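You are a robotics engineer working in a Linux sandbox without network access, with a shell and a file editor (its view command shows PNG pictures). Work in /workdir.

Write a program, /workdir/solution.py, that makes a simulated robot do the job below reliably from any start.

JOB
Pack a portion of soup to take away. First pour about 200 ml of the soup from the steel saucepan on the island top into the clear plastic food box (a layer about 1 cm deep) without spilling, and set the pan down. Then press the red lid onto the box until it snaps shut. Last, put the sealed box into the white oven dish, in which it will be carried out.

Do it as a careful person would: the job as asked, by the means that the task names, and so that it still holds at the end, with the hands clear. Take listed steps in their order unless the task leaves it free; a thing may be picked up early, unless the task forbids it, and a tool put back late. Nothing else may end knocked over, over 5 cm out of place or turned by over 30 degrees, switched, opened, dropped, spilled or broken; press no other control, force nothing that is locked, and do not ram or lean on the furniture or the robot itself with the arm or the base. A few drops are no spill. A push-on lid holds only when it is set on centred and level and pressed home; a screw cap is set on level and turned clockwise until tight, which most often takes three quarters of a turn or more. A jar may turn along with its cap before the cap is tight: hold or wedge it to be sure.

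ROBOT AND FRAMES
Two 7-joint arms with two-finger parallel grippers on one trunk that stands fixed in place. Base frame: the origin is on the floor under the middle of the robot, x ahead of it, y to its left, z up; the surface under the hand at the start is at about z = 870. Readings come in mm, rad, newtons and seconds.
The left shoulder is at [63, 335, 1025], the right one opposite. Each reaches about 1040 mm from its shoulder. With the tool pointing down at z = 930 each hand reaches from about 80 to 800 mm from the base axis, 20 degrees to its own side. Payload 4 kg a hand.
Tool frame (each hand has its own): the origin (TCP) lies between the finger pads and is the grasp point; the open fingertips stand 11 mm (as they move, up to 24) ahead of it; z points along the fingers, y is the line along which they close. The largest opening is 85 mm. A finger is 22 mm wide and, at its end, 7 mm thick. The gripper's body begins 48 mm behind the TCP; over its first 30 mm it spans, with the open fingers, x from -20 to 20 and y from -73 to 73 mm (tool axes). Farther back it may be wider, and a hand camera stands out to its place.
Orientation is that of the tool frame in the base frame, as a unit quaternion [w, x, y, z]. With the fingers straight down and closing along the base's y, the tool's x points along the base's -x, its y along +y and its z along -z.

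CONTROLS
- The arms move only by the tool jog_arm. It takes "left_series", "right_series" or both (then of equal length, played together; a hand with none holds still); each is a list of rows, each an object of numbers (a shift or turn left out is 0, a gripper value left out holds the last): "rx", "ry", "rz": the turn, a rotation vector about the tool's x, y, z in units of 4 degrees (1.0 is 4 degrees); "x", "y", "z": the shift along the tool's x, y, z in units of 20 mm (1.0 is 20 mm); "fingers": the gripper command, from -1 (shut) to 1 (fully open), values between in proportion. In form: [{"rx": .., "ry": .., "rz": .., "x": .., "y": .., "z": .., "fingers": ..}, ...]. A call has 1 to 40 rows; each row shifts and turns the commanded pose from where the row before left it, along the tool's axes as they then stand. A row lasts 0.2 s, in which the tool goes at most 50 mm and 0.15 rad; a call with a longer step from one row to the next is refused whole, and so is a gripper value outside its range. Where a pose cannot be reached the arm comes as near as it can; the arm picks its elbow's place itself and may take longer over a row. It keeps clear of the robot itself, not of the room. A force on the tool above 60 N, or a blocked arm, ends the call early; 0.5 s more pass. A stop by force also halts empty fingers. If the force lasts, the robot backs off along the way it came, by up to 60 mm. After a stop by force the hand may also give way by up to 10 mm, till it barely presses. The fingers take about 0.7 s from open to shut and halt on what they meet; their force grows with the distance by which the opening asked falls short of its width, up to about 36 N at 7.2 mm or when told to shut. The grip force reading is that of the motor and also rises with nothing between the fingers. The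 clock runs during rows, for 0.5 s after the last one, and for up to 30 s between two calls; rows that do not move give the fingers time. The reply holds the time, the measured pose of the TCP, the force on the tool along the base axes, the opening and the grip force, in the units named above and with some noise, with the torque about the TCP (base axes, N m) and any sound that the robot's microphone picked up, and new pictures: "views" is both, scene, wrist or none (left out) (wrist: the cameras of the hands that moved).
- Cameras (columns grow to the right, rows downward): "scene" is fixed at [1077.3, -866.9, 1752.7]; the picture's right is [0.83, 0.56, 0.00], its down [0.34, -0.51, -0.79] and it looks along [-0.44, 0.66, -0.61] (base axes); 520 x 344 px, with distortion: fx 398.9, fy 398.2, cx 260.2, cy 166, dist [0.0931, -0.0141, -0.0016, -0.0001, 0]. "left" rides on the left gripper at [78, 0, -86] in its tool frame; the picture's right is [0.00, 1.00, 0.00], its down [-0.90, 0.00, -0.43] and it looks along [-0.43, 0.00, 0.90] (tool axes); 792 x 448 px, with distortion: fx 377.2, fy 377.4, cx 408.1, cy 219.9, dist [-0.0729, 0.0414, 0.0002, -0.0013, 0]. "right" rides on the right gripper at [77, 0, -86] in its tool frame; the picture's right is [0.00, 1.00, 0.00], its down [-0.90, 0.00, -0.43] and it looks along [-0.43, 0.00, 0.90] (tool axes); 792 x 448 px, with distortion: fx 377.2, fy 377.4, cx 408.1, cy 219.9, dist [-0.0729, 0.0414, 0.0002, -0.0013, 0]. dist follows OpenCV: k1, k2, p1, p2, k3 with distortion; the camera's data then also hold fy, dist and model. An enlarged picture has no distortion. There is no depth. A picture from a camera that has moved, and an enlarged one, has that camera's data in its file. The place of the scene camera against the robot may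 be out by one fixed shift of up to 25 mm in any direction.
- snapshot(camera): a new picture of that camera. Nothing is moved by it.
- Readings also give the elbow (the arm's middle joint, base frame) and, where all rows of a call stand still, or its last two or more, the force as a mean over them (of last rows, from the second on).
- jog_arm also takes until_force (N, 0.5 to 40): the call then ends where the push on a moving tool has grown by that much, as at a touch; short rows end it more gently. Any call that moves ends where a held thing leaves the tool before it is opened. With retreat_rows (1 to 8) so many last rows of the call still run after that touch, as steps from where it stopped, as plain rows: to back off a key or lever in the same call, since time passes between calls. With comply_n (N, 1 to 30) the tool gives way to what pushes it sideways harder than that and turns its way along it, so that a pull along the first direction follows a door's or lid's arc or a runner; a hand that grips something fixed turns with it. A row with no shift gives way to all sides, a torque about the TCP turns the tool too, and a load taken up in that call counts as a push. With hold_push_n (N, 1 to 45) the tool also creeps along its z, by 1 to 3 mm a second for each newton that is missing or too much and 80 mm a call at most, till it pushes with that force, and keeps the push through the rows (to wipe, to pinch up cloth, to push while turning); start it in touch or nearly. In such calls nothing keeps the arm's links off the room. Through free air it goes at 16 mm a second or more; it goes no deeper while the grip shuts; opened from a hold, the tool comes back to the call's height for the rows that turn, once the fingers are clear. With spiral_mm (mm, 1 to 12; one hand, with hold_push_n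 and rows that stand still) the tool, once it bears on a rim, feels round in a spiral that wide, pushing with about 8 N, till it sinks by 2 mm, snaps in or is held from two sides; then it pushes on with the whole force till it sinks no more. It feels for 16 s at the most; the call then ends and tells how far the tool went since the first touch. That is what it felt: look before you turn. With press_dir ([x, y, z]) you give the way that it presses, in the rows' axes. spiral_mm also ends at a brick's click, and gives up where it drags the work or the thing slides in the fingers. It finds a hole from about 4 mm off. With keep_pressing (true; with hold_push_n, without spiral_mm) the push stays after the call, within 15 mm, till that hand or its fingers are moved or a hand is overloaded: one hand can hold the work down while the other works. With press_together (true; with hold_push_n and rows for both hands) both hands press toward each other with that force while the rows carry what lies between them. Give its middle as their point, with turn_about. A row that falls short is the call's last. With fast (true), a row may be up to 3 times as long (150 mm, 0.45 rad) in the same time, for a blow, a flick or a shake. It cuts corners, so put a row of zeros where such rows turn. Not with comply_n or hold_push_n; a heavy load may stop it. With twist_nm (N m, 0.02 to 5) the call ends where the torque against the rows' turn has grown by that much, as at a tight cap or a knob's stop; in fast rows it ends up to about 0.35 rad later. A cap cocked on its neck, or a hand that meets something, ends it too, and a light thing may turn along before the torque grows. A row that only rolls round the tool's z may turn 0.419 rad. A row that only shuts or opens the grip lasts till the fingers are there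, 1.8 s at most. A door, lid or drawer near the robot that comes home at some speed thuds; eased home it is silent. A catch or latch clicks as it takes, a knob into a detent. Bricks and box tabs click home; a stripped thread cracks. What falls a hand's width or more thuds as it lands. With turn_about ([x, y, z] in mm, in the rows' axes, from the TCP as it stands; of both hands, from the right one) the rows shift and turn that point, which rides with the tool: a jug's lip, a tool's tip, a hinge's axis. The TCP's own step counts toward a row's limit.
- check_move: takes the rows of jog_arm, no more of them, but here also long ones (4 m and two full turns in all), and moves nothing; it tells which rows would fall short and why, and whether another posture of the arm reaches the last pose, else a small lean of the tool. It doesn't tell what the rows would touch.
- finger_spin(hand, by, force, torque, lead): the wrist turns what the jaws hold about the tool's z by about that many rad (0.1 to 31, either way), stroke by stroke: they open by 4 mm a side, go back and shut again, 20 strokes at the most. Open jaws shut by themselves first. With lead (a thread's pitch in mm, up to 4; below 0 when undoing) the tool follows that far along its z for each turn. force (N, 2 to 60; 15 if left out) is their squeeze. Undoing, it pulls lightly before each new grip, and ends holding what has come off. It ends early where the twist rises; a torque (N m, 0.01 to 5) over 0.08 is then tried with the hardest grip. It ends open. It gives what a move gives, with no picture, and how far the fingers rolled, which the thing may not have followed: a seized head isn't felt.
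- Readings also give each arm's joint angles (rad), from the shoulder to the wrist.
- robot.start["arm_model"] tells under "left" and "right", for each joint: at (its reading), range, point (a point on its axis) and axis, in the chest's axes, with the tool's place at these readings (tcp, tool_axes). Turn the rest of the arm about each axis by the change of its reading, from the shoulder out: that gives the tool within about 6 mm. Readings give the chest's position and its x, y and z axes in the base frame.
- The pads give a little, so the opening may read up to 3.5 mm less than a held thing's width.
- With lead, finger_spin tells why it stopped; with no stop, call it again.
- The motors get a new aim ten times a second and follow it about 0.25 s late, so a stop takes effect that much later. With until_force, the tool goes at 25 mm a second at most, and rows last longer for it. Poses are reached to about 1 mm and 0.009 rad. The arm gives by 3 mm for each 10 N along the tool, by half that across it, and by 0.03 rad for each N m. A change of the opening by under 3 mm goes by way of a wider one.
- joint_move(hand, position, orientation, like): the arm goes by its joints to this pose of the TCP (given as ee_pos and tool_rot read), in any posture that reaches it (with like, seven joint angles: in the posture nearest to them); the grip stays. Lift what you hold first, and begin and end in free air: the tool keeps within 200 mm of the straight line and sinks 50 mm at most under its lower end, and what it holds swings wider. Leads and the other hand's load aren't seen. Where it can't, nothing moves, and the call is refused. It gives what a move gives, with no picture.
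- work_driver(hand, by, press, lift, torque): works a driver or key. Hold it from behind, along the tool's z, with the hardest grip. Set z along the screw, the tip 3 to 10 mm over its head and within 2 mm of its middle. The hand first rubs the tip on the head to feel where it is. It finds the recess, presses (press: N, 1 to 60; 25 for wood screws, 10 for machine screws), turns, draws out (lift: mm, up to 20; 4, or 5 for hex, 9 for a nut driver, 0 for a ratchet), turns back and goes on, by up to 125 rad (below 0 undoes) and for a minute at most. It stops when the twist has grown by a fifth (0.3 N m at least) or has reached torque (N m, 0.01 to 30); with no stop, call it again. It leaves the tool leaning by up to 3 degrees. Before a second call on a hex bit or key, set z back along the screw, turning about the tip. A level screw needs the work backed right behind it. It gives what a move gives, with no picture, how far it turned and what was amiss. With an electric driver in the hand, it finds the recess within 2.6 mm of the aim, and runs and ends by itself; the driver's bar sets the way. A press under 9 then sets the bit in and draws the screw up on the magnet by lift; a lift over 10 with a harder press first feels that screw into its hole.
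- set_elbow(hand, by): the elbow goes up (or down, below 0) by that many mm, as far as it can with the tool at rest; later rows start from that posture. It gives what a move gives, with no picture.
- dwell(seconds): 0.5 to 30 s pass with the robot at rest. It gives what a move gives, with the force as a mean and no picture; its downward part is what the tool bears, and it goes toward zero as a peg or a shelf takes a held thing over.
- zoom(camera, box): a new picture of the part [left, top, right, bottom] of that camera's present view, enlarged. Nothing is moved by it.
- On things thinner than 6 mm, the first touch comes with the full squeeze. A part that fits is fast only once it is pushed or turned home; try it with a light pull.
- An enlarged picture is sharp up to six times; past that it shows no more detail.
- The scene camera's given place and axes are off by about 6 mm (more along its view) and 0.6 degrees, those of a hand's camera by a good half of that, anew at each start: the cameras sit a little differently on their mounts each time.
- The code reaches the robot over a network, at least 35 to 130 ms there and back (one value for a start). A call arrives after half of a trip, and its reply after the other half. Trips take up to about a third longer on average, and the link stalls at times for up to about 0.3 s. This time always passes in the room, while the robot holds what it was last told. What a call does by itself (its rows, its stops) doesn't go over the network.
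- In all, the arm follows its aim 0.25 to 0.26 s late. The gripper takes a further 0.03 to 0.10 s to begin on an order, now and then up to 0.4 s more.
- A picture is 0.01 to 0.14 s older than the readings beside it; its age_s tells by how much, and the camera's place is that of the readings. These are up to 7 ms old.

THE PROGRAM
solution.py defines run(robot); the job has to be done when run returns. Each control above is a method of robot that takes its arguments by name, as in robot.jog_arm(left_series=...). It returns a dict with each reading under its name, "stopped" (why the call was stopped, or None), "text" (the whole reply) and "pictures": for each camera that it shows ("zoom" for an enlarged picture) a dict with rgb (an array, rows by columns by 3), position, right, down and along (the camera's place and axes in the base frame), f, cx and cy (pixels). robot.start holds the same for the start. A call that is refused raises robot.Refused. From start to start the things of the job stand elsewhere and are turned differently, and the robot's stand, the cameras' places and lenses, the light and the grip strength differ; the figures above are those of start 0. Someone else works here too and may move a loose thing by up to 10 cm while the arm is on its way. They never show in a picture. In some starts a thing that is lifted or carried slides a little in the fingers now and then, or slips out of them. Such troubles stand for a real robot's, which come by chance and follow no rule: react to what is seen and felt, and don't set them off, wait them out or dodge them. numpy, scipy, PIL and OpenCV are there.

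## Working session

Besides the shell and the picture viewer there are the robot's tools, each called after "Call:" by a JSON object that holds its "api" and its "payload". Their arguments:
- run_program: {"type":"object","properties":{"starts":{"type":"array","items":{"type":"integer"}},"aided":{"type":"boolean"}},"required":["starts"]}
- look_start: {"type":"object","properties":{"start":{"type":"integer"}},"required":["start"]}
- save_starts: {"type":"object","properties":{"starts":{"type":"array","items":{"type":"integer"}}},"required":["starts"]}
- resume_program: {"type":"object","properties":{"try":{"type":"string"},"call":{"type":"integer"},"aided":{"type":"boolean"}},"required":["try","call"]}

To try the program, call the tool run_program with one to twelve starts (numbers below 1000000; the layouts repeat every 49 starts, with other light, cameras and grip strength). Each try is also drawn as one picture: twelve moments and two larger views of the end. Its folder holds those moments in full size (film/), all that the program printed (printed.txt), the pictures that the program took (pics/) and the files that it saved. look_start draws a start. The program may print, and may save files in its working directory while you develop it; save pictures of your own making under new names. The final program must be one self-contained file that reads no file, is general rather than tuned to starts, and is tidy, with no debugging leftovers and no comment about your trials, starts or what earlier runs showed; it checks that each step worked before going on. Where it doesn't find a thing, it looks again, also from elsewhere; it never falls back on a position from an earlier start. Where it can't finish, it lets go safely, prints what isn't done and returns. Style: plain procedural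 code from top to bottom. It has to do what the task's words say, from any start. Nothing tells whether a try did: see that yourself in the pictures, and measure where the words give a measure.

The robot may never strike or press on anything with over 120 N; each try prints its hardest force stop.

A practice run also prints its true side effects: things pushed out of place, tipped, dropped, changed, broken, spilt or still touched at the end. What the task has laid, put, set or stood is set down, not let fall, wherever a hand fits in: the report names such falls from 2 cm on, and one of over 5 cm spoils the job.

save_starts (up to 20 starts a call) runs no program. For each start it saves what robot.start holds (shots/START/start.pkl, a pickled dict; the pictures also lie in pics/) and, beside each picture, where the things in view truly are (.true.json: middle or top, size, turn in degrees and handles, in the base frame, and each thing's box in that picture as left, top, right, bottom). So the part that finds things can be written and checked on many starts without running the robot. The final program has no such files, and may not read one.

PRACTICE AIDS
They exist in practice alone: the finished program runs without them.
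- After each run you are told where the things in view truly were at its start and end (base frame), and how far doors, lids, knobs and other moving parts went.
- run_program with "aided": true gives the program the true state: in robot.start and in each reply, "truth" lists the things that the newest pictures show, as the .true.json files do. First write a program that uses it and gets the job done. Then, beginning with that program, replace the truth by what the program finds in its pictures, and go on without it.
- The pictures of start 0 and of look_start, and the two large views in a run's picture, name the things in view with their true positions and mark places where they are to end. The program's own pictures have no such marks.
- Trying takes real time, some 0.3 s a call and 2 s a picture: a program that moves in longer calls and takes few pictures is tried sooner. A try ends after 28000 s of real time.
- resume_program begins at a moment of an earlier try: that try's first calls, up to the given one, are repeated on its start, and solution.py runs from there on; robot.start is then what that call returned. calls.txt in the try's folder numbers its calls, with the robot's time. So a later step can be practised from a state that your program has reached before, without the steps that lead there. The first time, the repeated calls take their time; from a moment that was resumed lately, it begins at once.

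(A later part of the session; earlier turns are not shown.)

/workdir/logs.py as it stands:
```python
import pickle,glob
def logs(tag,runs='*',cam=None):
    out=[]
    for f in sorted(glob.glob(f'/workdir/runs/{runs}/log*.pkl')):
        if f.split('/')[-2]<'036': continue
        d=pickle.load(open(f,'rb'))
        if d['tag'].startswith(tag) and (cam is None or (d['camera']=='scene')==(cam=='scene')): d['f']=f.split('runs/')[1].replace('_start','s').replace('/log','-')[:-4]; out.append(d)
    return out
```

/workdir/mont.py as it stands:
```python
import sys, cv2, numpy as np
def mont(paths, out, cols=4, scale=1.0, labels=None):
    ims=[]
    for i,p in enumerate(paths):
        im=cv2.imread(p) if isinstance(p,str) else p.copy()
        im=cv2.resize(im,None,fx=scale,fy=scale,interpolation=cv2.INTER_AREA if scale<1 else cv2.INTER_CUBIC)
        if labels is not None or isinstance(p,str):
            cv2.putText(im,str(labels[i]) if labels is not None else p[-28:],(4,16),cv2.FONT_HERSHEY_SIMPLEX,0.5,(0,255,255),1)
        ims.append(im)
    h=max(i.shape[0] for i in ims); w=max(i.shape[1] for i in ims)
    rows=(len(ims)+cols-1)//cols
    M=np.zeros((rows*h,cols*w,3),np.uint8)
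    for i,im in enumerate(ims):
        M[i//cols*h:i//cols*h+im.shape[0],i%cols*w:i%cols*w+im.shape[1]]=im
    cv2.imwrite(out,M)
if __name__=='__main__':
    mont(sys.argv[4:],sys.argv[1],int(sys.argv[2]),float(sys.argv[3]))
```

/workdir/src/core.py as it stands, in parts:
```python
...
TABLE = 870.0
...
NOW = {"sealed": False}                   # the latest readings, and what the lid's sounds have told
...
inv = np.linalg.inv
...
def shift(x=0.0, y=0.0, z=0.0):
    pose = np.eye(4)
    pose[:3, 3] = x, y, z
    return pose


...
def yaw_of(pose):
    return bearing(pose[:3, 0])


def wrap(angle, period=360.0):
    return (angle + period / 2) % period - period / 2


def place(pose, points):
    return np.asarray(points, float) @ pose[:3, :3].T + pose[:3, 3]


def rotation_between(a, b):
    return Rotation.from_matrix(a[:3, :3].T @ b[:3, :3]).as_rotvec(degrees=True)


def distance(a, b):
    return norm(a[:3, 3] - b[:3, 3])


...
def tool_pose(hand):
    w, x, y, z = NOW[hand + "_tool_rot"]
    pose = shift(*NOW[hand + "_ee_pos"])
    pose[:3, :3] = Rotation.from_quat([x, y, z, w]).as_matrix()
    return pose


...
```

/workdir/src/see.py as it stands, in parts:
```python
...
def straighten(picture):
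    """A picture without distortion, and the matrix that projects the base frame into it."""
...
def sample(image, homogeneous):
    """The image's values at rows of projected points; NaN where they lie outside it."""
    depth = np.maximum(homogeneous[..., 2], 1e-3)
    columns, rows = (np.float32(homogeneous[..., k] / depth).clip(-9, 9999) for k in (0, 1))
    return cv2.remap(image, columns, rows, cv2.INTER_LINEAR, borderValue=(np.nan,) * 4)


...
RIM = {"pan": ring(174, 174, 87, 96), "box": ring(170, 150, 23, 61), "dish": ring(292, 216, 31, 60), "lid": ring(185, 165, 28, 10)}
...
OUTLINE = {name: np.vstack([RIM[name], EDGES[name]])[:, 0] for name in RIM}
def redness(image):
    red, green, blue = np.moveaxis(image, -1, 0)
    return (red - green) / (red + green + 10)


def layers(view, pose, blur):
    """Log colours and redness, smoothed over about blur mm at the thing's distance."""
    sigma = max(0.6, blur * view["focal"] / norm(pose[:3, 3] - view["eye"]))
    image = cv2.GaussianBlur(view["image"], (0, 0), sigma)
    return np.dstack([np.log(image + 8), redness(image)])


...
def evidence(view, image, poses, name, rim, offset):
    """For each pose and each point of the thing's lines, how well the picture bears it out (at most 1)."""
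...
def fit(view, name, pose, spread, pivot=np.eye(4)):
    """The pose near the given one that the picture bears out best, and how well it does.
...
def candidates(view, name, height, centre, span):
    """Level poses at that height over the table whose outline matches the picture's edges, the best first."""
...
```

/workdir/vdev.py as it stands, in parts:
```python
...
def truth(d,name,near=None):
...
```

View /workdir/view/m1.png

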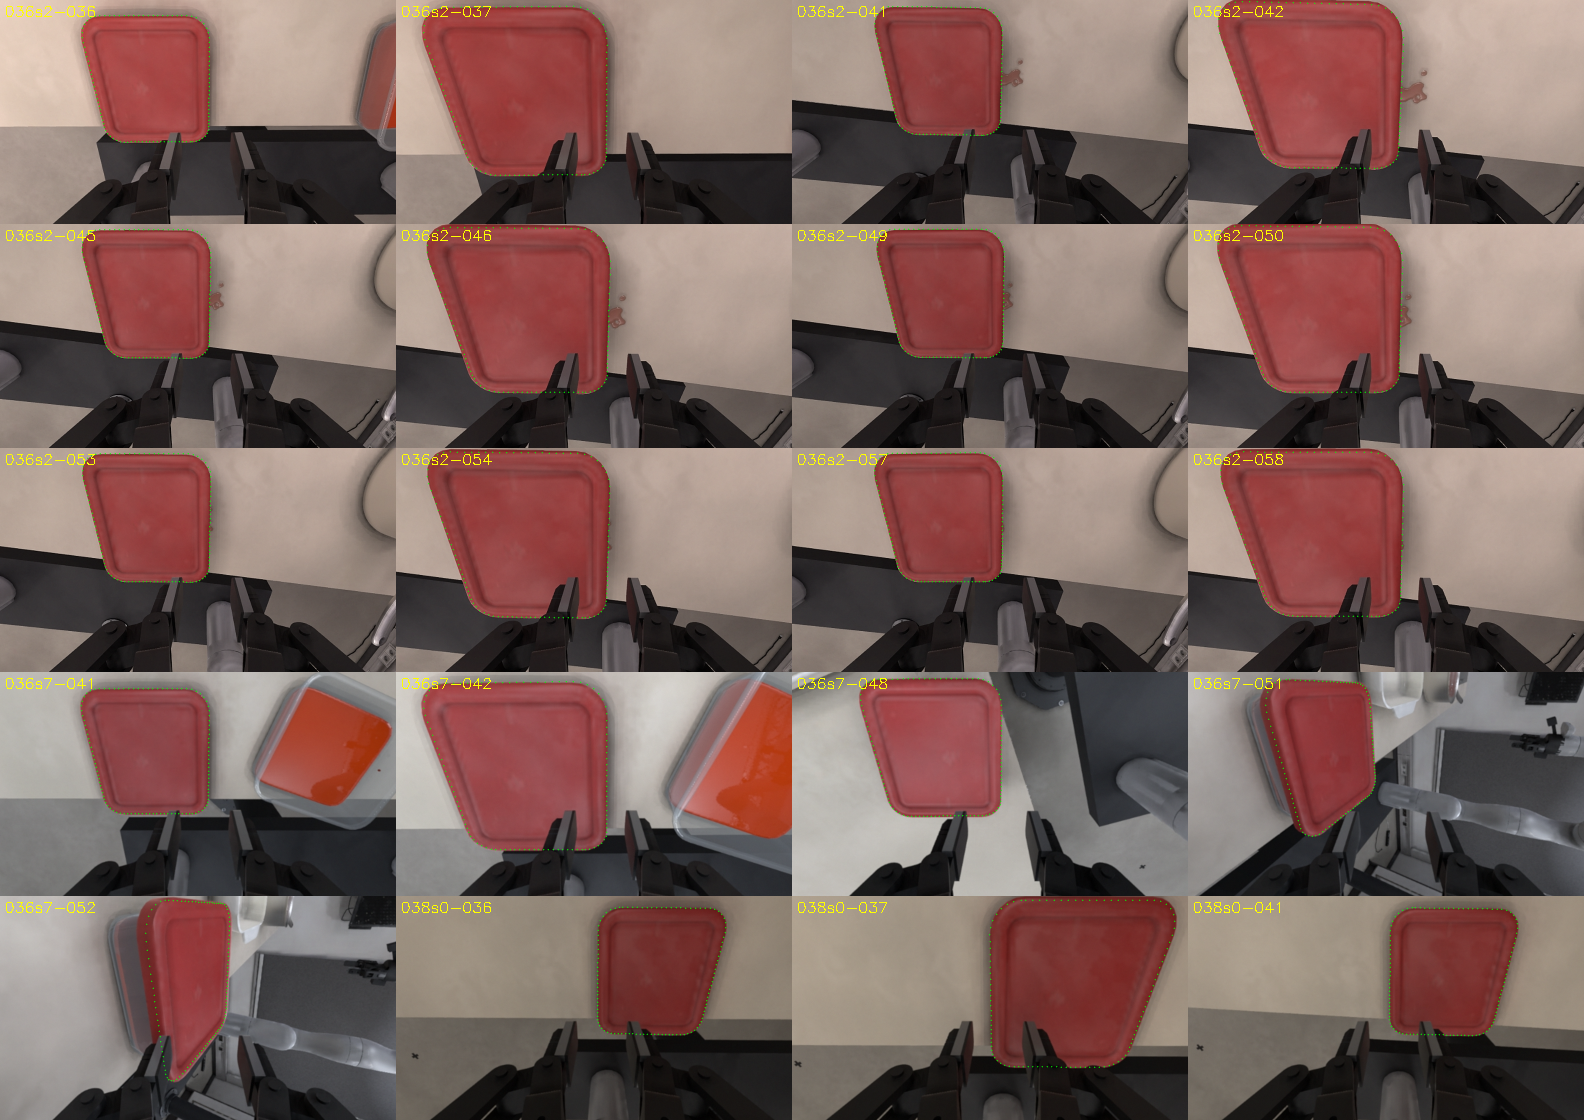

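View /workdir/view/m.png

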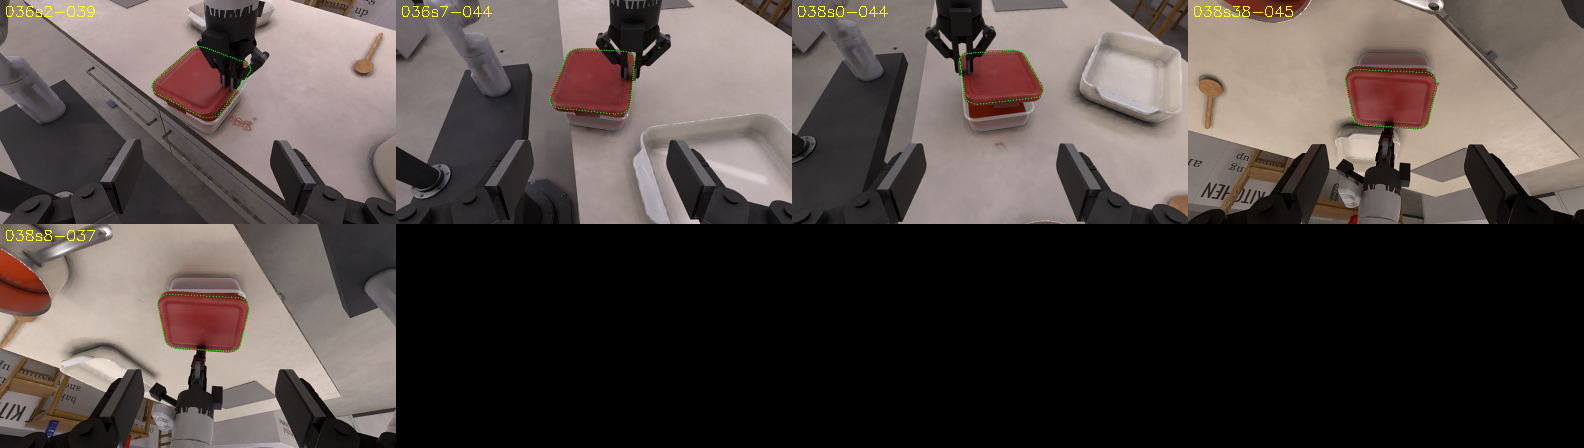

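```bash
cd /workdir && cat > v4.py <<'EOF'
exec(open('vdev.py').read())
rows=[]
SP={'pan':[4,4,0,0,0,3],'box':[4,4,0,0,0,3],'dish':[4,4,0,0,0,3],'lid':[4,4,3,2,2,3]}
def tint(v,name,p,scale):
    pts=RIM[name][:,0]*[scale,scale,1]; M=v['projection']@p
    return sample(redness(v['image']),(pts@M[:,:3].T+M[:,3])[None])[0]
L=[d for d in logs('','*','hand') if d['tag'].split()[0] in('pick','measure')]
L=L[int(sys.argv[1])::2]
for d in L:
    v=straighten(d['pic']); own=d['tag'].split()[1]
    if d['guess'] is None: continue
    for name in ('pan','box','lid','dish'):
        t=truth(d,name); h=t[2,3]-TABLE if name=='lid' else 0
        if name=='pan' and t[2,3]>TABLE+5: continue
        c=candidates(v,name,h,d['guess'][:2,3],330)
        for p,s in c[:3]:
            p,q=fit(v,name,p,SP[name])
            e=evidence(v,layers(v,p,1.0),p[None],name,RIM[name],2.5)[0][:len(RIM[name])]
            ok=distance(p,t)<14 and abs(wrap(yaw_of(p)-yaw_of(t),360 if name=='pan' else 180))<8
            rows.append(dict(f=d['f'],tag=d['tag'],name=name,own=own==name,s=s,q=q,cov=(e>0.04).sum()/max(np.isfinite(e).sum(),0.6*len(e)),vis=np.isfinite(e).mean(),ok=ok,dist=distance(p,t),
                 t1=np.nanmedian(tint(v,name,p,1)),t7=np.nanmedian(tint(v,name,p,0.75)),t12=np.nanmedian(tint(v,name,p,1.15))))
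pickle.dump(rows,open(f'/tmp/rows{sys.argv[1]}.pkl','wb'))
EOF
export OMP_NUM_THREADS=1 OPENBLAS_NUM_THREADS=1; (timeout 570 python3 -W ignore v4.py 0 > /tmp/a.txt 2>&1 &) ; time timeout 570 python3 -W ignore v4.py 1; sleep 5; cat /tmp/a.txt; ls -la /tmp/rows*
```

```text
Traceback (most recent call last):
  File "/workdir/v4.py", line 13, in <module>
    t=truth(d,name); h=t[2,3]-TABLE if name=='lid' else 0
  File "<string>", line 8, in truth
KeyError: 'lid'Traceback (most recent call last):
  File "/workdir/v4.py", line 13, in <module>
    t=truth(d,name); h=t[2,3]-TABLE if name=='lid' else 0
  File "<string>", line 8, in truth
KeyError: 'lid'

real	0m24.870s
user	0m6.994s
sys	0m16.581s
ls: cannot access '/tmp/rows*': No such file or directory
```

```bash
cd /workdir && sed -i "s/        t=truth(d,name); h=/        if TN[name] not in d['truth']: continue\n        t=truth(d,name); h=/" v4.py && export MALLOC_TRIM_THRESHOLD_=1000000000 MALLOC_MMAP_THRESHOLD_=1000000000 OMP_NUM_THREADS=1 OPENBLAS_NUM_THREADS=1; (timeout 570 python3 -W ignore v4.py 0 > /tmp/a.txt 2>&1 &) ; time timeout 570 python3 -W ignore v4.py 1; sleep 15; cat /tmp/a.txt; ls -la /tmp/rows*
```

```text
Still running in the background as job /tmp/bash_jobs.1000/bd0256485b65 (pid 5693).
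real	9m30.043s
user	9m19.021s
sys	0m1.141s
```

```bash
cd /workdir && export MALLOC_TRIM_THRESHOLD_=1000000000 MALLOC_MMAP_THRESHOLD_=1000000000 OMP_NUM_THREADS=1 OPENBLAS_NUM_THREADS=1; (nohup python3 -W ignore v4.py 0 > /tmp/a.txt 2>&1 &) ; cat > v5.py <<'EOF'
exec(open('vdev.py').read())
def draw(v,name,p,im,col):
    M=v['projection']@p; q=OUTLINE[name]@M[:,:3].T+M[:,3]; 
    for x,y in (q[:,:2]/q[:,2:])[q[:,2]>1]: cv2.circle(im,(int(round(x)),int(round(y))),1,col,-1)
ims=[];labs=[]
def tp(d):
    NOW.update(d['now']); return tool_pose(d['camera'])
last=None
for d in logs('hold pan'):
    v=straighten(d['pic']); t=truth(d,'pan'); T=tp(d); g=T@d['guess']; t0=time.time()
    p,q=fit(v,'pan',g,[4,2,2,1,4,1],shift(-220,0,88))
    pitch=lambda p:np.degrees(np.arctan2((inv(T)@p)[0,0],(inv(T)@p)[2,0]))
    lip=lambda p:place(p,[89,0,97])
    key=d['f'].split('-')[0]
    print(d['f'],f"q {q:.2f} guess {pitch(g):.1f} true {pitch(t):.1f} fit {pitch(p):.1f} lip err {place(inv(t),lip(p))-[89,0,97]} rot {rotation_between(t,p)}")
    if key!=last or abs(pitch(g)-pitch(t))>1.5:
        im=(v['image']*1.3).clip(0,255).astype(np.uint8)[...,::-1].copy(); draw(v,'pan',p,im,(0,255,0)); ims.append(im); labs.append(d['f'])
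    last=key
mont(ims[:20],'view/m.png',4,0.5,labs)
EOF
python3 v5.py | awk 'NR%2==1' | cut -c1-150
```

```text
036s2-007 q 0.52 guess 51.3 true 51.3 fit 47.8 lip err [  0.3   2.4 -20.2] rot [0.6 3.6 0.7]
036s2-009 q 0.72 guess 41.5 true 41.1 fit 39.0 lip err [ -0.6  -9.9 -11.9] rot [-1.   2.1 -1.7]
036s2-013 q 0.80 guess 41.2 true 41.1 fit 40.3 lip err [-1.9 -7.8 -5.7] rot [-0.3  0.8 -1.7]
036s2-015 q 0.76 guess 41.1 true 41.1 fit 39.7 lip err [-2.  -7.1 -6.6] rot [-0.   1.4 -1. ]
036s2-017 q 0.79 guess 41.1 true 40.9 fit 38.8 lip err [ -0.4  -7.3 -11.5] rot [-1.3  2.1 -0.6]
036s2-019 q 0.82 guess 40.8 true 41.1 fit 39.6 lip err [-2.  -6.6 -7.5] rot [ 0.3  1.5 -1. ]
036s2-021 q 0.82 guess 41.1 true 40.9 fit 38.9 lip err [ -0.5  -6.  -11.3] rot [-1.7  1.9 -0.3]
036s2-023 q 0.84 guess 41.1 true 41.3 fit 38.7 lip err [ -0.6  -5.3 -13.3] rot [-1.8  2.6 -0.4]
036s2-025 q 0.81 guess 40.8 true 41.3 fit 38.8 lip err [ -0.9  -8.9 -12.8] rot [-1.2  2.5 -1.5]
036s2-027 q 0.83 guess 40.7 true 40.7 fit 38.6 lip err [ -0.9  -9.  -10.8] rot [-1.2  2.1 -1.4]
036s2-029 q 0.83 guess 40.7 true 41.3 fit 38.6 lip err [ -1.   -5.2 -13.2] rot [-2.1  2.6 -0.2]
036s2-031 q 0.80 guess 41.1 true 40.8 fit 40.3 lip err [-2.3 -2.9 -2.2] rot [-0.3  0.5 -0.7]
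036s7-010 q 0.57 guess 51.3 true 51.3 fit 51.0 lip err [-1.1 -0.6 -1.3] rot [-0.2  0.3 -0.1]
036s7-012 q 0.59 guess 50.9 true 50.6 fit 50.7 lip err [-2.6 -2.8  0.3] rot [ 0.  -0.  -0.9]
036s7-016 q 0.57 guess 50.6 true 50.6 fit 50.1 lip err [-1.6 -3.4 -1.7] rot [ 0.5  0.5 -0.5]
036s7-018 q 0.58 guess 50.3 true 51.0 fit 50.3 lip err [-1.8 -3.2 -2.8] rot [ 0.4  0.8 -0.3]
036s7-020 q 0.59 guess 51.2 true 50.5 fit 50.3 lip err [-1.6 -2.8 -2.1] rot [ 0.7  0.2 -0.3]
036s7-022 q 0.59 guess 50.8 true 50.9 fit 50.4 lip err [-2.1  0.  -2.7] rot [0.3 0.6 0.4]
036s7-024 q 0.58 guess 50.7 true 50.7 fit 50.7 lip err [-1.8  1.   0. ] rot [-1.  -0.   0.7]
036s7-026 q 0.59 guess 50.9 true 50.7 fit 51.0 lip err [-1.4 -2.6  0.2] rot [-0.2 -0.3 -0.1]
036s7-028 q 0.60 guess 50.6 true 50.7 fit 50.3 lip err [-2.  -3.8 -0.4] rot [ 0.8  0.4 -1.5]
036s7-030 q 0.58 guess 50.6 true 50.9 fit 50.7 lip err [-1.9 -0.5 -1.4] rot [-0.5  0.2  0.4]
036s7-032 q 0.58 guess 50.6 true 50.5 fit 50.7 lip err [-1.  -0.2  0.3] rot [-0.5 -0.2  0.5]
036s7-034 q 0.58 guess 50.8 true 50.7 fit 50.9 lip err [-1.6 -0.9  0.2] rot [-0.  -0.2  0.4]
036s7-036 q 0.58 guess 50.7 true 50.6 fit 51.4 lip err [-2.4 -3.6  2.9] rot [ 0.2 -0.8 -0.7]
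038s0-007 q 0.62 guess 51.4 true 51.4 fit 51.0 lip err [-2.6  4.4 -2.8] rot [0.1 0.5 0.9]
038s0-009 q 0.60 guess 50.6 true 50.8 fit 49.8 lip err [-3.1  3.8 -4.4] rot [0.1 1.1 0.8]
038s0-013 q 0.56 guess 50.8 true 50.8 fit 49.6 lip err [-3.7  2.4 -5.1] rot [0.4 1.2 0.9]
038s0-015 q 0.51 guess 50.7 true 51.0 fit 49.5 lip err [-2.8  1.8 -7.5] rot [-0.8  1.5 -0.3]
038s0-017 q 0.46 guess 51.2 true 50.8 fit 50.5 lip err [-3.2  4.1 -3.6] rot [-0.6  0.3  1.3]
038s0-019 q 0.54 guess 50.2 true 51.2 fit 50.0 lip err [-3.   1.7 -5. ] rot [0.4 1.2 0.7]
038s0-021 q 0.54 guess 51.0 true 50.9 fit 50.0 lip err [-3.6  1.3 -4.5] rot [0.3 0.9 0.4]
038s0-023 q 0.54 guess 51.0 true 51.2 fit 50.2 lip err [-2.5 -1.3 -5.1] rot [1.1 1.  0. ]
038s0-025 q 0.58 guess 50.6 true 50.8 fit 50.1 lip err [-2.2  2.1 -3.6] rot [-0.   0.8  0.5]
038s0-027 q 0.58 guess 50.8 true 50.7 fit 49.9 lip err [-1.9  2.8 -3.8] rot [-0.8  0.8  0.7]
038s0-029 q 0.59 guess 50.8 true 50.6 fit 50.0 lip err [-2.4  2.4 -2.6] rot [-0.2  0.6  0.4]
038s0-031 q 0.62 guess 51.0 true 50.7 fit 50.8 lip err [-3.8  2.8  0.9] rot [ 0.5 -0.1  0.5]
038s21-014 q 0.62 guess 51.5 true 51.5 fit 49.5 lip err [  2.    5.  -11.2] rot [-0.3  2.   0.8]
038s21-016 q 0.84 guess 42.6 true 40.8 fit 39.8 lip err [ 0.5  4.1 -6. ] rot [0.5 1.  1.2]
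038s21-020 q 0.84 guess 40.9 true 40.9 fit 39.6 lip err [ 0.1  5.2 -6. ] rot [0.3 1.2 1.3]
038s21-022 q 0.83 guess 40.9 true 40.9 fit 39.3 lip err [ 1.   3.5 -7.3] rot [0.8 1.6 0.6]
038s21-024 q 0.83 guess 41.2 true 40.7 fit 39.8 lip err [ 0.9  4.5 -5.2] rot [0.3 0.9 1.5]
038s21-026 q 0.84 guess 40.9 true 40.4 fit 39.3 lip err [ 0.7  5.  -4.7] rot [0.1 1.1 1. ]
038s21-028 q 0.70 guess 40.8 true 40.6 fit 38.0 lip err [  2.3   1.5 -15.1] rot [-1.2  2.7  0.6]
038s21-030 q 0.69 guess 40.8 true 40.3 fit 37.9 lip err [  2.5   1.6 -13.3] rot [-1.5  2.4  0.6]
038s21-032 q 0.84 guess 40.5 true 40.5 fit 38.7 lip err [ 0.1  3.3 -7.8] rot [0.7 1.8 0.5]
038s21-034 q 0.67 guess 40.6 true 40.8 fit 37.7 lip err [  1.7   4.1 -15.1] rot [-2.4  3.1  1.2]
038s21-036 q 0.86 guess 40.3 true 34.9 fit 33.6 lip err [ 0.2  6.7 -5.5] rot [-1.2  1.3  0.5]
038s38-011 q 0.62 guess 51.6 true 51.1 fit 49.7 lip err [-1.2  1.6 -8.1] rot [ 0.9  1.4 -0.2]
038s38-014 q 0.58 guess 50.9 true 50.7 fit 50.0 lip err [-1.9  1.2 -4.6] rot [ 0.6  0.7 -0.3]
038s38-017 q 0.51 guess 50.6 true 50.7 fit 49.9 lip err [-3.1 -0.5 -3.5] rot [ 1.4  0.8 -0.7]
038s38-019 q 0.59 guess 50.6 true 51.0 fit 50.6 lip err [-2.9  1.1 -1.4] rot [-0.5  0.4  0.4]
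038s38-021 q 0.55 guess 50.5 true 51.0 fit 49.6 lip err [-3.3  2.5 -5.6] rot [ 0.4  1.4 -0.1]
038s38-023 q 0.56 guess 51.0 true 50.8 fit 51.3 lip err [-2.8 -2.2  2.2] rot [ 1.1 -0.5 -0.4]
038s38-025 q 0.57 guess 50.8 true 51.2 fit 51.4 lip err [-3.6  0.   1.8] rot [ 0.2 -0.3 -0.2]
038s38-027 q 0.58 guess 50.9 true 50.7 fit 51.5 lip err [-3.1  1.6  3.7] rot [-0.3 -0.8  0.1]
038s38-029 q 0.60 guess 50.7 true 51.1 fit 50.1 lip err [-2.9 -0.4 -4.9] rot [ 1.1  1.  -0.7]
038s38-031 q 0.58 guess 50.8 true 50.5 fit 51.4 lip err [-3.6 -0.8  4.5] rot [ 0.4 -0.9 -0.4]
038s38-033 q 0.58 guess 51.0 true 51.0 fit 51.3 lip err [-3.4 -0.   2.7] rot [ 0.4 -0.3 -0.3]
038s38-035 q 0.59 guess 50.5 true 50.7 fit 51.1 lip err [-3.   2.   3.1] rot [-0.4 -0.4  0.2]
038s38-037 q 0.50 guess 50.6 true 50.6 fit 50.2 lip err [-2.2  3.5 -3.1] rot [-0.2  0.4  0.3]
038s8-007 q 0.56 guess 51.4 true 51.4 fit 48.7 lip err [ -3.    0.2 -13.7] rot [ 0.9  2.7 -0. ]
038s8-009 q 0.59 guess 50.3 true 50.8 fit 50.1 lip err [-4.5 -7.4 -3.9] rot [-0.5  0.7 -0.8]
038s8-013 q 0.56 guess 50.6 true 50.7 fit 50.0 lip err [-5.1 -8.3 -3.8] rot [ 0.1  0.7 -1.3]
038s8-015 q 0.57 guess 51.0 true 50.5 fit 50.1 lip err [-4.7 -7.2 -2.7] rot [-0.3  0.5 -1.1]
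038s8-017 q 0.61 guess 50.6 true 50.6 fit 49.5 lip err [-4.5 -7.4 -4.4] rot [-0.1  1.1 -1.5]
038s8-019 q 0.56 guess 50.6 true 50.7 fit 50.2 lip err [-3.9 -6.3 -3.6] rot [-0.6  0.6 -1. ]
038s8-021 q 0.56 guess 50.7 true 50.7 fit 50.2 lip err [-4.  -8.9 -3.2] rot [ 0.4  0.5 -1.9]
038s8-023 q 0.58 guess 50.7 true 50.7 fit 50.3 lip err [-3.7 -6.1 -3.1] rot [-0.3  0.4 -0.7]
038s8-025 q 0.58 guess 50.7 true 50.9 fit 50.4 lip err [-4.2 -8.9 -2.6] rot [-0.   0.5 -1.7]
038s8-027 q 0.61 guess 50.5 true 50.8 fit 49.8 lip err [-4.1 -6.  -3.8] rot [-1.   1.  -1.2]
038s8-029 q 0.59 guess 51.1 true 50.5 fit 50.4 lip err [-5.1 -5.1 -0.2] rot [ 0.1  0.1 -0.6]
```

View /workdir/view/m.png

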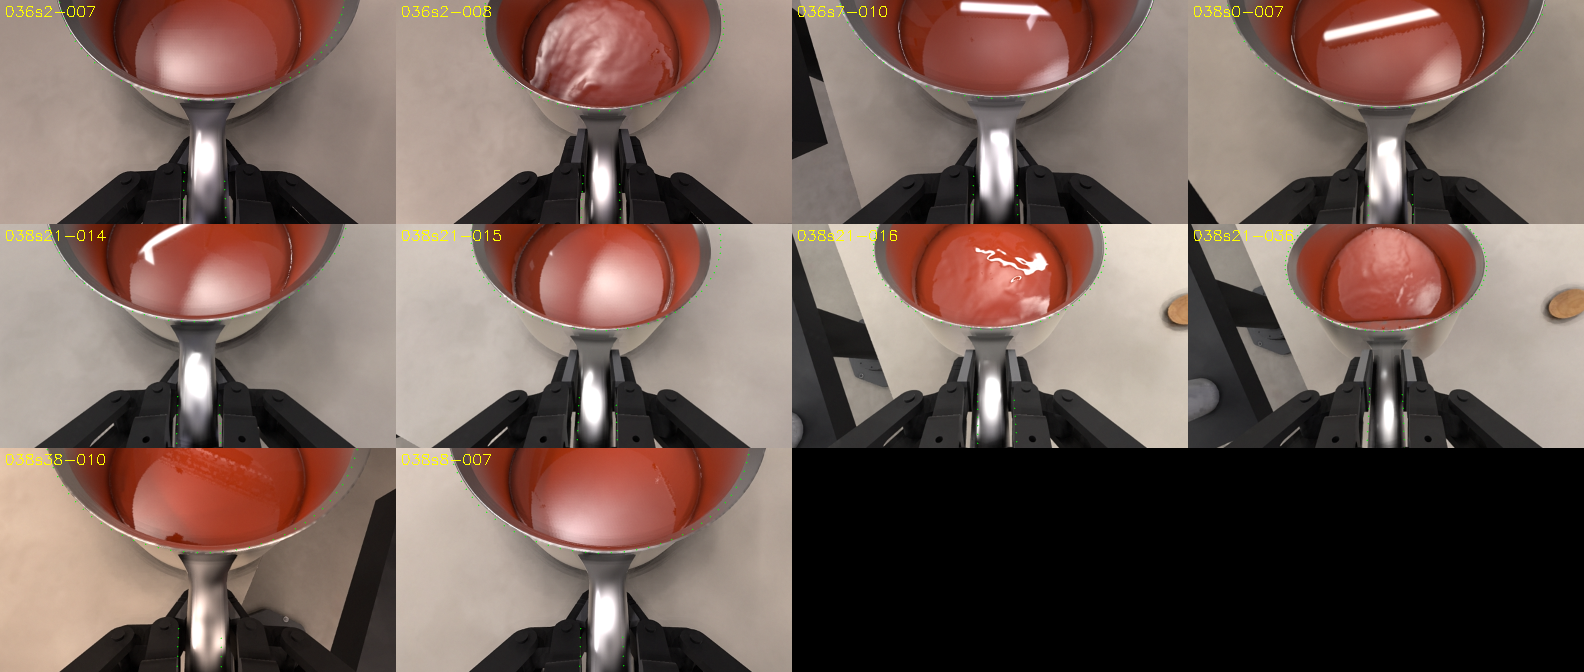

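```bash
cd /workdir && cat > v5.py <<'EOF'
exec(open('vdev.py').read())
def tp(d):
    NOW.update(d['now']); return tool_pose(d['camera'])
last=None
for d in logs('hold pan'):
    v=straighten(d['pic']); t=truth(d,'pan'); T=tp(d); t0=time.time()
    key=d['f'].split('-')[0]
    if key!=last:
        print(); p,q=fit(v,'pan',t@shift(2,-3,0),[4,4,4,0,0,0]); print(key,(inv(t)@p)[:3,3],end=' ')
    else: p,q=fit(v,'pan',T@hold,[2,1,0,0,4,0],shift(-220,0,88))
    hold=inv(T)@p
    pitch=lambda p:np.degrees(np.arctan2((inv(T)@p)[0,0],(inv(T)@p)[2,0]))
    lip=lambda p:place(p,[89,0,97])
    e=place(inv(t),lip(p))-[89,0,97]
    print(f"[{q:.2f} {pitch(t):.0f}/{pitch(p):.1f} {e[0]:.0f},{e[1]:.0f},{e[2]:.0f}]",end=' ')
    last=key
EOF
python3 v5.py
```

```text
036s2 [-0.8 -2.  -3.2] [0.59 51/51.3 -1,-2,-3] [0.73 42/42.3 -2,-3,-0] [0.77 41/41.6 -2,-6,-2] [0.77 41/41.1 -2,-5,-5] [0.78 41/41.0 -2,-7,-5] [0.79 41/41.2 -1,-5,-4] [0.70 41/40.3 -0,-8,-9] [0.72 41/40.3 1,-7,-9] [0.75 41/41.2 -1,-7,-3] [0.75 41/41.2 -1,-5,-3] [0.72 41/40.3 -0,-8,-9] [0.76 41/41.2 -1,-8,-4] [0.77 41/41.0 -1,-5,-4] [0.77 41/41.2 -1,-6,-4] [0.77 41/41.1 -0,-5,-5] [0.75 41/41.1 -0,-4,-3] [0.70 41/40.3 -0,-8,-9] [0.80 41/41.0 -1,-7,-3] [0.82 41/40.9 -1,-7,-4] [0.82 41/40.9 -1,-6,-4] [0.77 41/41.1 -0,-5,-5] [0.70 41/40.1 0,-6,-10] [0.71 41/41.7 -2,-4,1] [0.78 41/41.2 -1,-4,-1] 
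036s7 [-0.9 -0.7 -1. ] [0.55 51/51.3 -1,-1,-1] [0.58 51/51.2 -1,-0,0] [0.57 51/51.4 -3,-1,3] [0.57 51/51.4 -3,-1,2] [0.58 51/51.3 -1,-3,2] [0.57 50/51.2 -2,-3,3] [0.58 51/51.3 -2,-4,0] [0.58 51/51.3 -2,-3,-0] [0.58 51/51.3 -2,-3,2] [0.59 51/51.3 -2,-2,1] [0.58 51/51.4 -2,-0,1] [0.57 51/51.0 -2,-4,-0] [0.57 51/51.3 -2,0,2] [0.57 51/51.2 -2,-3,1] [0.57 51/51.3 -2,-3,2] [0.57 51/51.2 -2,1,2] [0.58 51/51.1 -2,-3,1] [0.57 51/51.3 -1,-1,2] [0.57 51/51.1 -2,-2,-0] [0.57 51/51.3 -2,-3,2] [0.57 51/51.3 -1,-1,2] [0.57 51/51.1 -2,-3,1] [0.57 51/51.2 -2,-2,1] [0.24 51/54.1 0,-2,17] [0.57 51/51.7 -2,-3,4] [0.57 51/51.3 -1,-2,-0] 
038s0 [-2.5  3.6 -2.6] [0.62 51/51.4 -2,4,-3] [0.60 51/51.4 -3,3,1] [0.45 51/47.7 -2,5,-20] [0.60 51/51.2 -3,3,-1] [0.60 51/51.3 -3,3,-0] [0.60 51/51.4 -2,3,1] [0.36 51/50.8 -3,3,-4] [0.37 51/51.4 -4,1,-1] [0.32 51/51.0 -4,3,-2] [0.21 50/50.6 -5,1,-2] [0.29 51/51.0 -4,1,-3] [0.33 51/51.1 -4,3,-2] [0.51 51/51.3 -4,0,-1] [0.51 51/51.4 -3,-2,-1] [0.49 51/51.2 -3,-4,-3] [0.50 51/51.2 -3,-2,-0] [0.46 51/51.2 -3,-1,-1] [0.42 51/51.5 -3,-3,1] [0.28 51/49.8 -3,-2,-8] [0.26 51/49.8 -3,-2,-9] [0.26 51/49.7 -3,-1,-8] [0.28 51/50.9 -3,1,-3] [0.59 51/51.8 -4,1,3] [0.60 51/51.5 -3,-0,-1] 
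038s21 [ 2.5  3.3 -5.6] [0.62 51/51.5 3,3,-6] [0.34 43/45.0 -1,-8,7] [0.68 41/42.4 0,-0,1] [0.76 41/41.8 2,-0,-2] [0.80 41/41.9 1,2,-1] [0.81 41/41.8 2,4,-3] [0.80 41/41.7 2,1,-2] [0.81 41/41.7 1,1,-4] [0.79 41/41.6 1,1,-2] [0.82 41/41.5 2,1,-3] [0.81 40/41.6 1,2,-1] [0.80 41/41.5 1,1,-3] [0.79 41/41.5 1,1,-3] [0.79 41/41.5 1,-0,-2] [0.78 40/41.3 1,1,-2] [0.79 41/41.4 1,5,-2] [0.79 40/41.3 1,2,-2] [0.78 41/41.5 2,0,-2] [0.79 41/41.5 1,3,-2] [0.80 40/41.4 1,5,-1] [0.74 35/35.5 1,5,-2] 
038s38 [-0.8  2.1 -2.8] [0.55 52/51.6 -1,2,-3] [0.52 51/50.7 -1,3,-5] [0.46 51/51.0 -2,3,-3] [0.50 51/51.0 -1,3,-2] [0.29 51/50.2 -4,4,-6] [0.28 51/50.8 -4,2,-4] [0.33 51/50.9 -4,2,-2] [0.31 51/50.8 -4,3,-4] [0.33 51/50.8 -5,2,-3] [0.32 51/50.7 -4,4,-5] [0.32 51/50.6 -4,5,-6] [0.36 51/51.4 -3,1,-0] [0.28 51/50.5 -3,3,-5] [0.37 51/51.7 -4,2,-0] [0.33 51/51.8 -4,3,1] [0.30 51/51.3 -3,4,-1] [0.38 51/51.9 -3,4,3] [0.53 51/51.4 -3,1,-1] [0.52 51/51.4 -3,3,-1] [0.57 50/52.5 -3,-0,7] [0.56 51/52.3 -3,0,4] [0.57 51/52.3 -3,-0,4] [0.58 51/52.1 -2,1,4] [0.57 51/52.3 -2,2,5] [0.50 51/51.8 -3,3,3] [0.52 51/51.0 -2,3,-2] [0.51 51/50.6 -1,3,-4] 
038s8 [-4.7 -3.3  1.2] [0.55 51/51.4 -5,-3,1] [0.60 50/50.2 -5,-5,-0] [0.59 51/50.3 -5,-6,-2] [0.60 51/49.9 -4,-4,-3] [0.29 51/49.5 -6,-7,-6] [0.26 51/49.6 -6,-7,-7] [0.25 51/48.5 -9,-6,-10] [0.22 51/48.7 -9,-6,-10] [0.24 51/48.5 -8,-6,-10] [0.24 51/48.6 -8,-7,-11] [0.24 51/48.6 -8,-5,-11] [0.24 51/48.7 -8,-6,-10] [0.24 51/48.5 -8,-8,-11] [0.26 51/48.7 -8,-6,-10] [0.23 51/48.6 -8,-7,-11] [0.24 51/48.8 -8,-8,-10] [0.24 51/48.8 -8,-9,-11] [0.23 50/48.6 -8,-7,-10] [0.23 51/48.6 -8,-6,-11] [0.29 51/49.9 -5,-6,-6] [0.61 51/50.3 -6,-5,-0] [0.61 51/50.5 -5,-3,-1] 
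```

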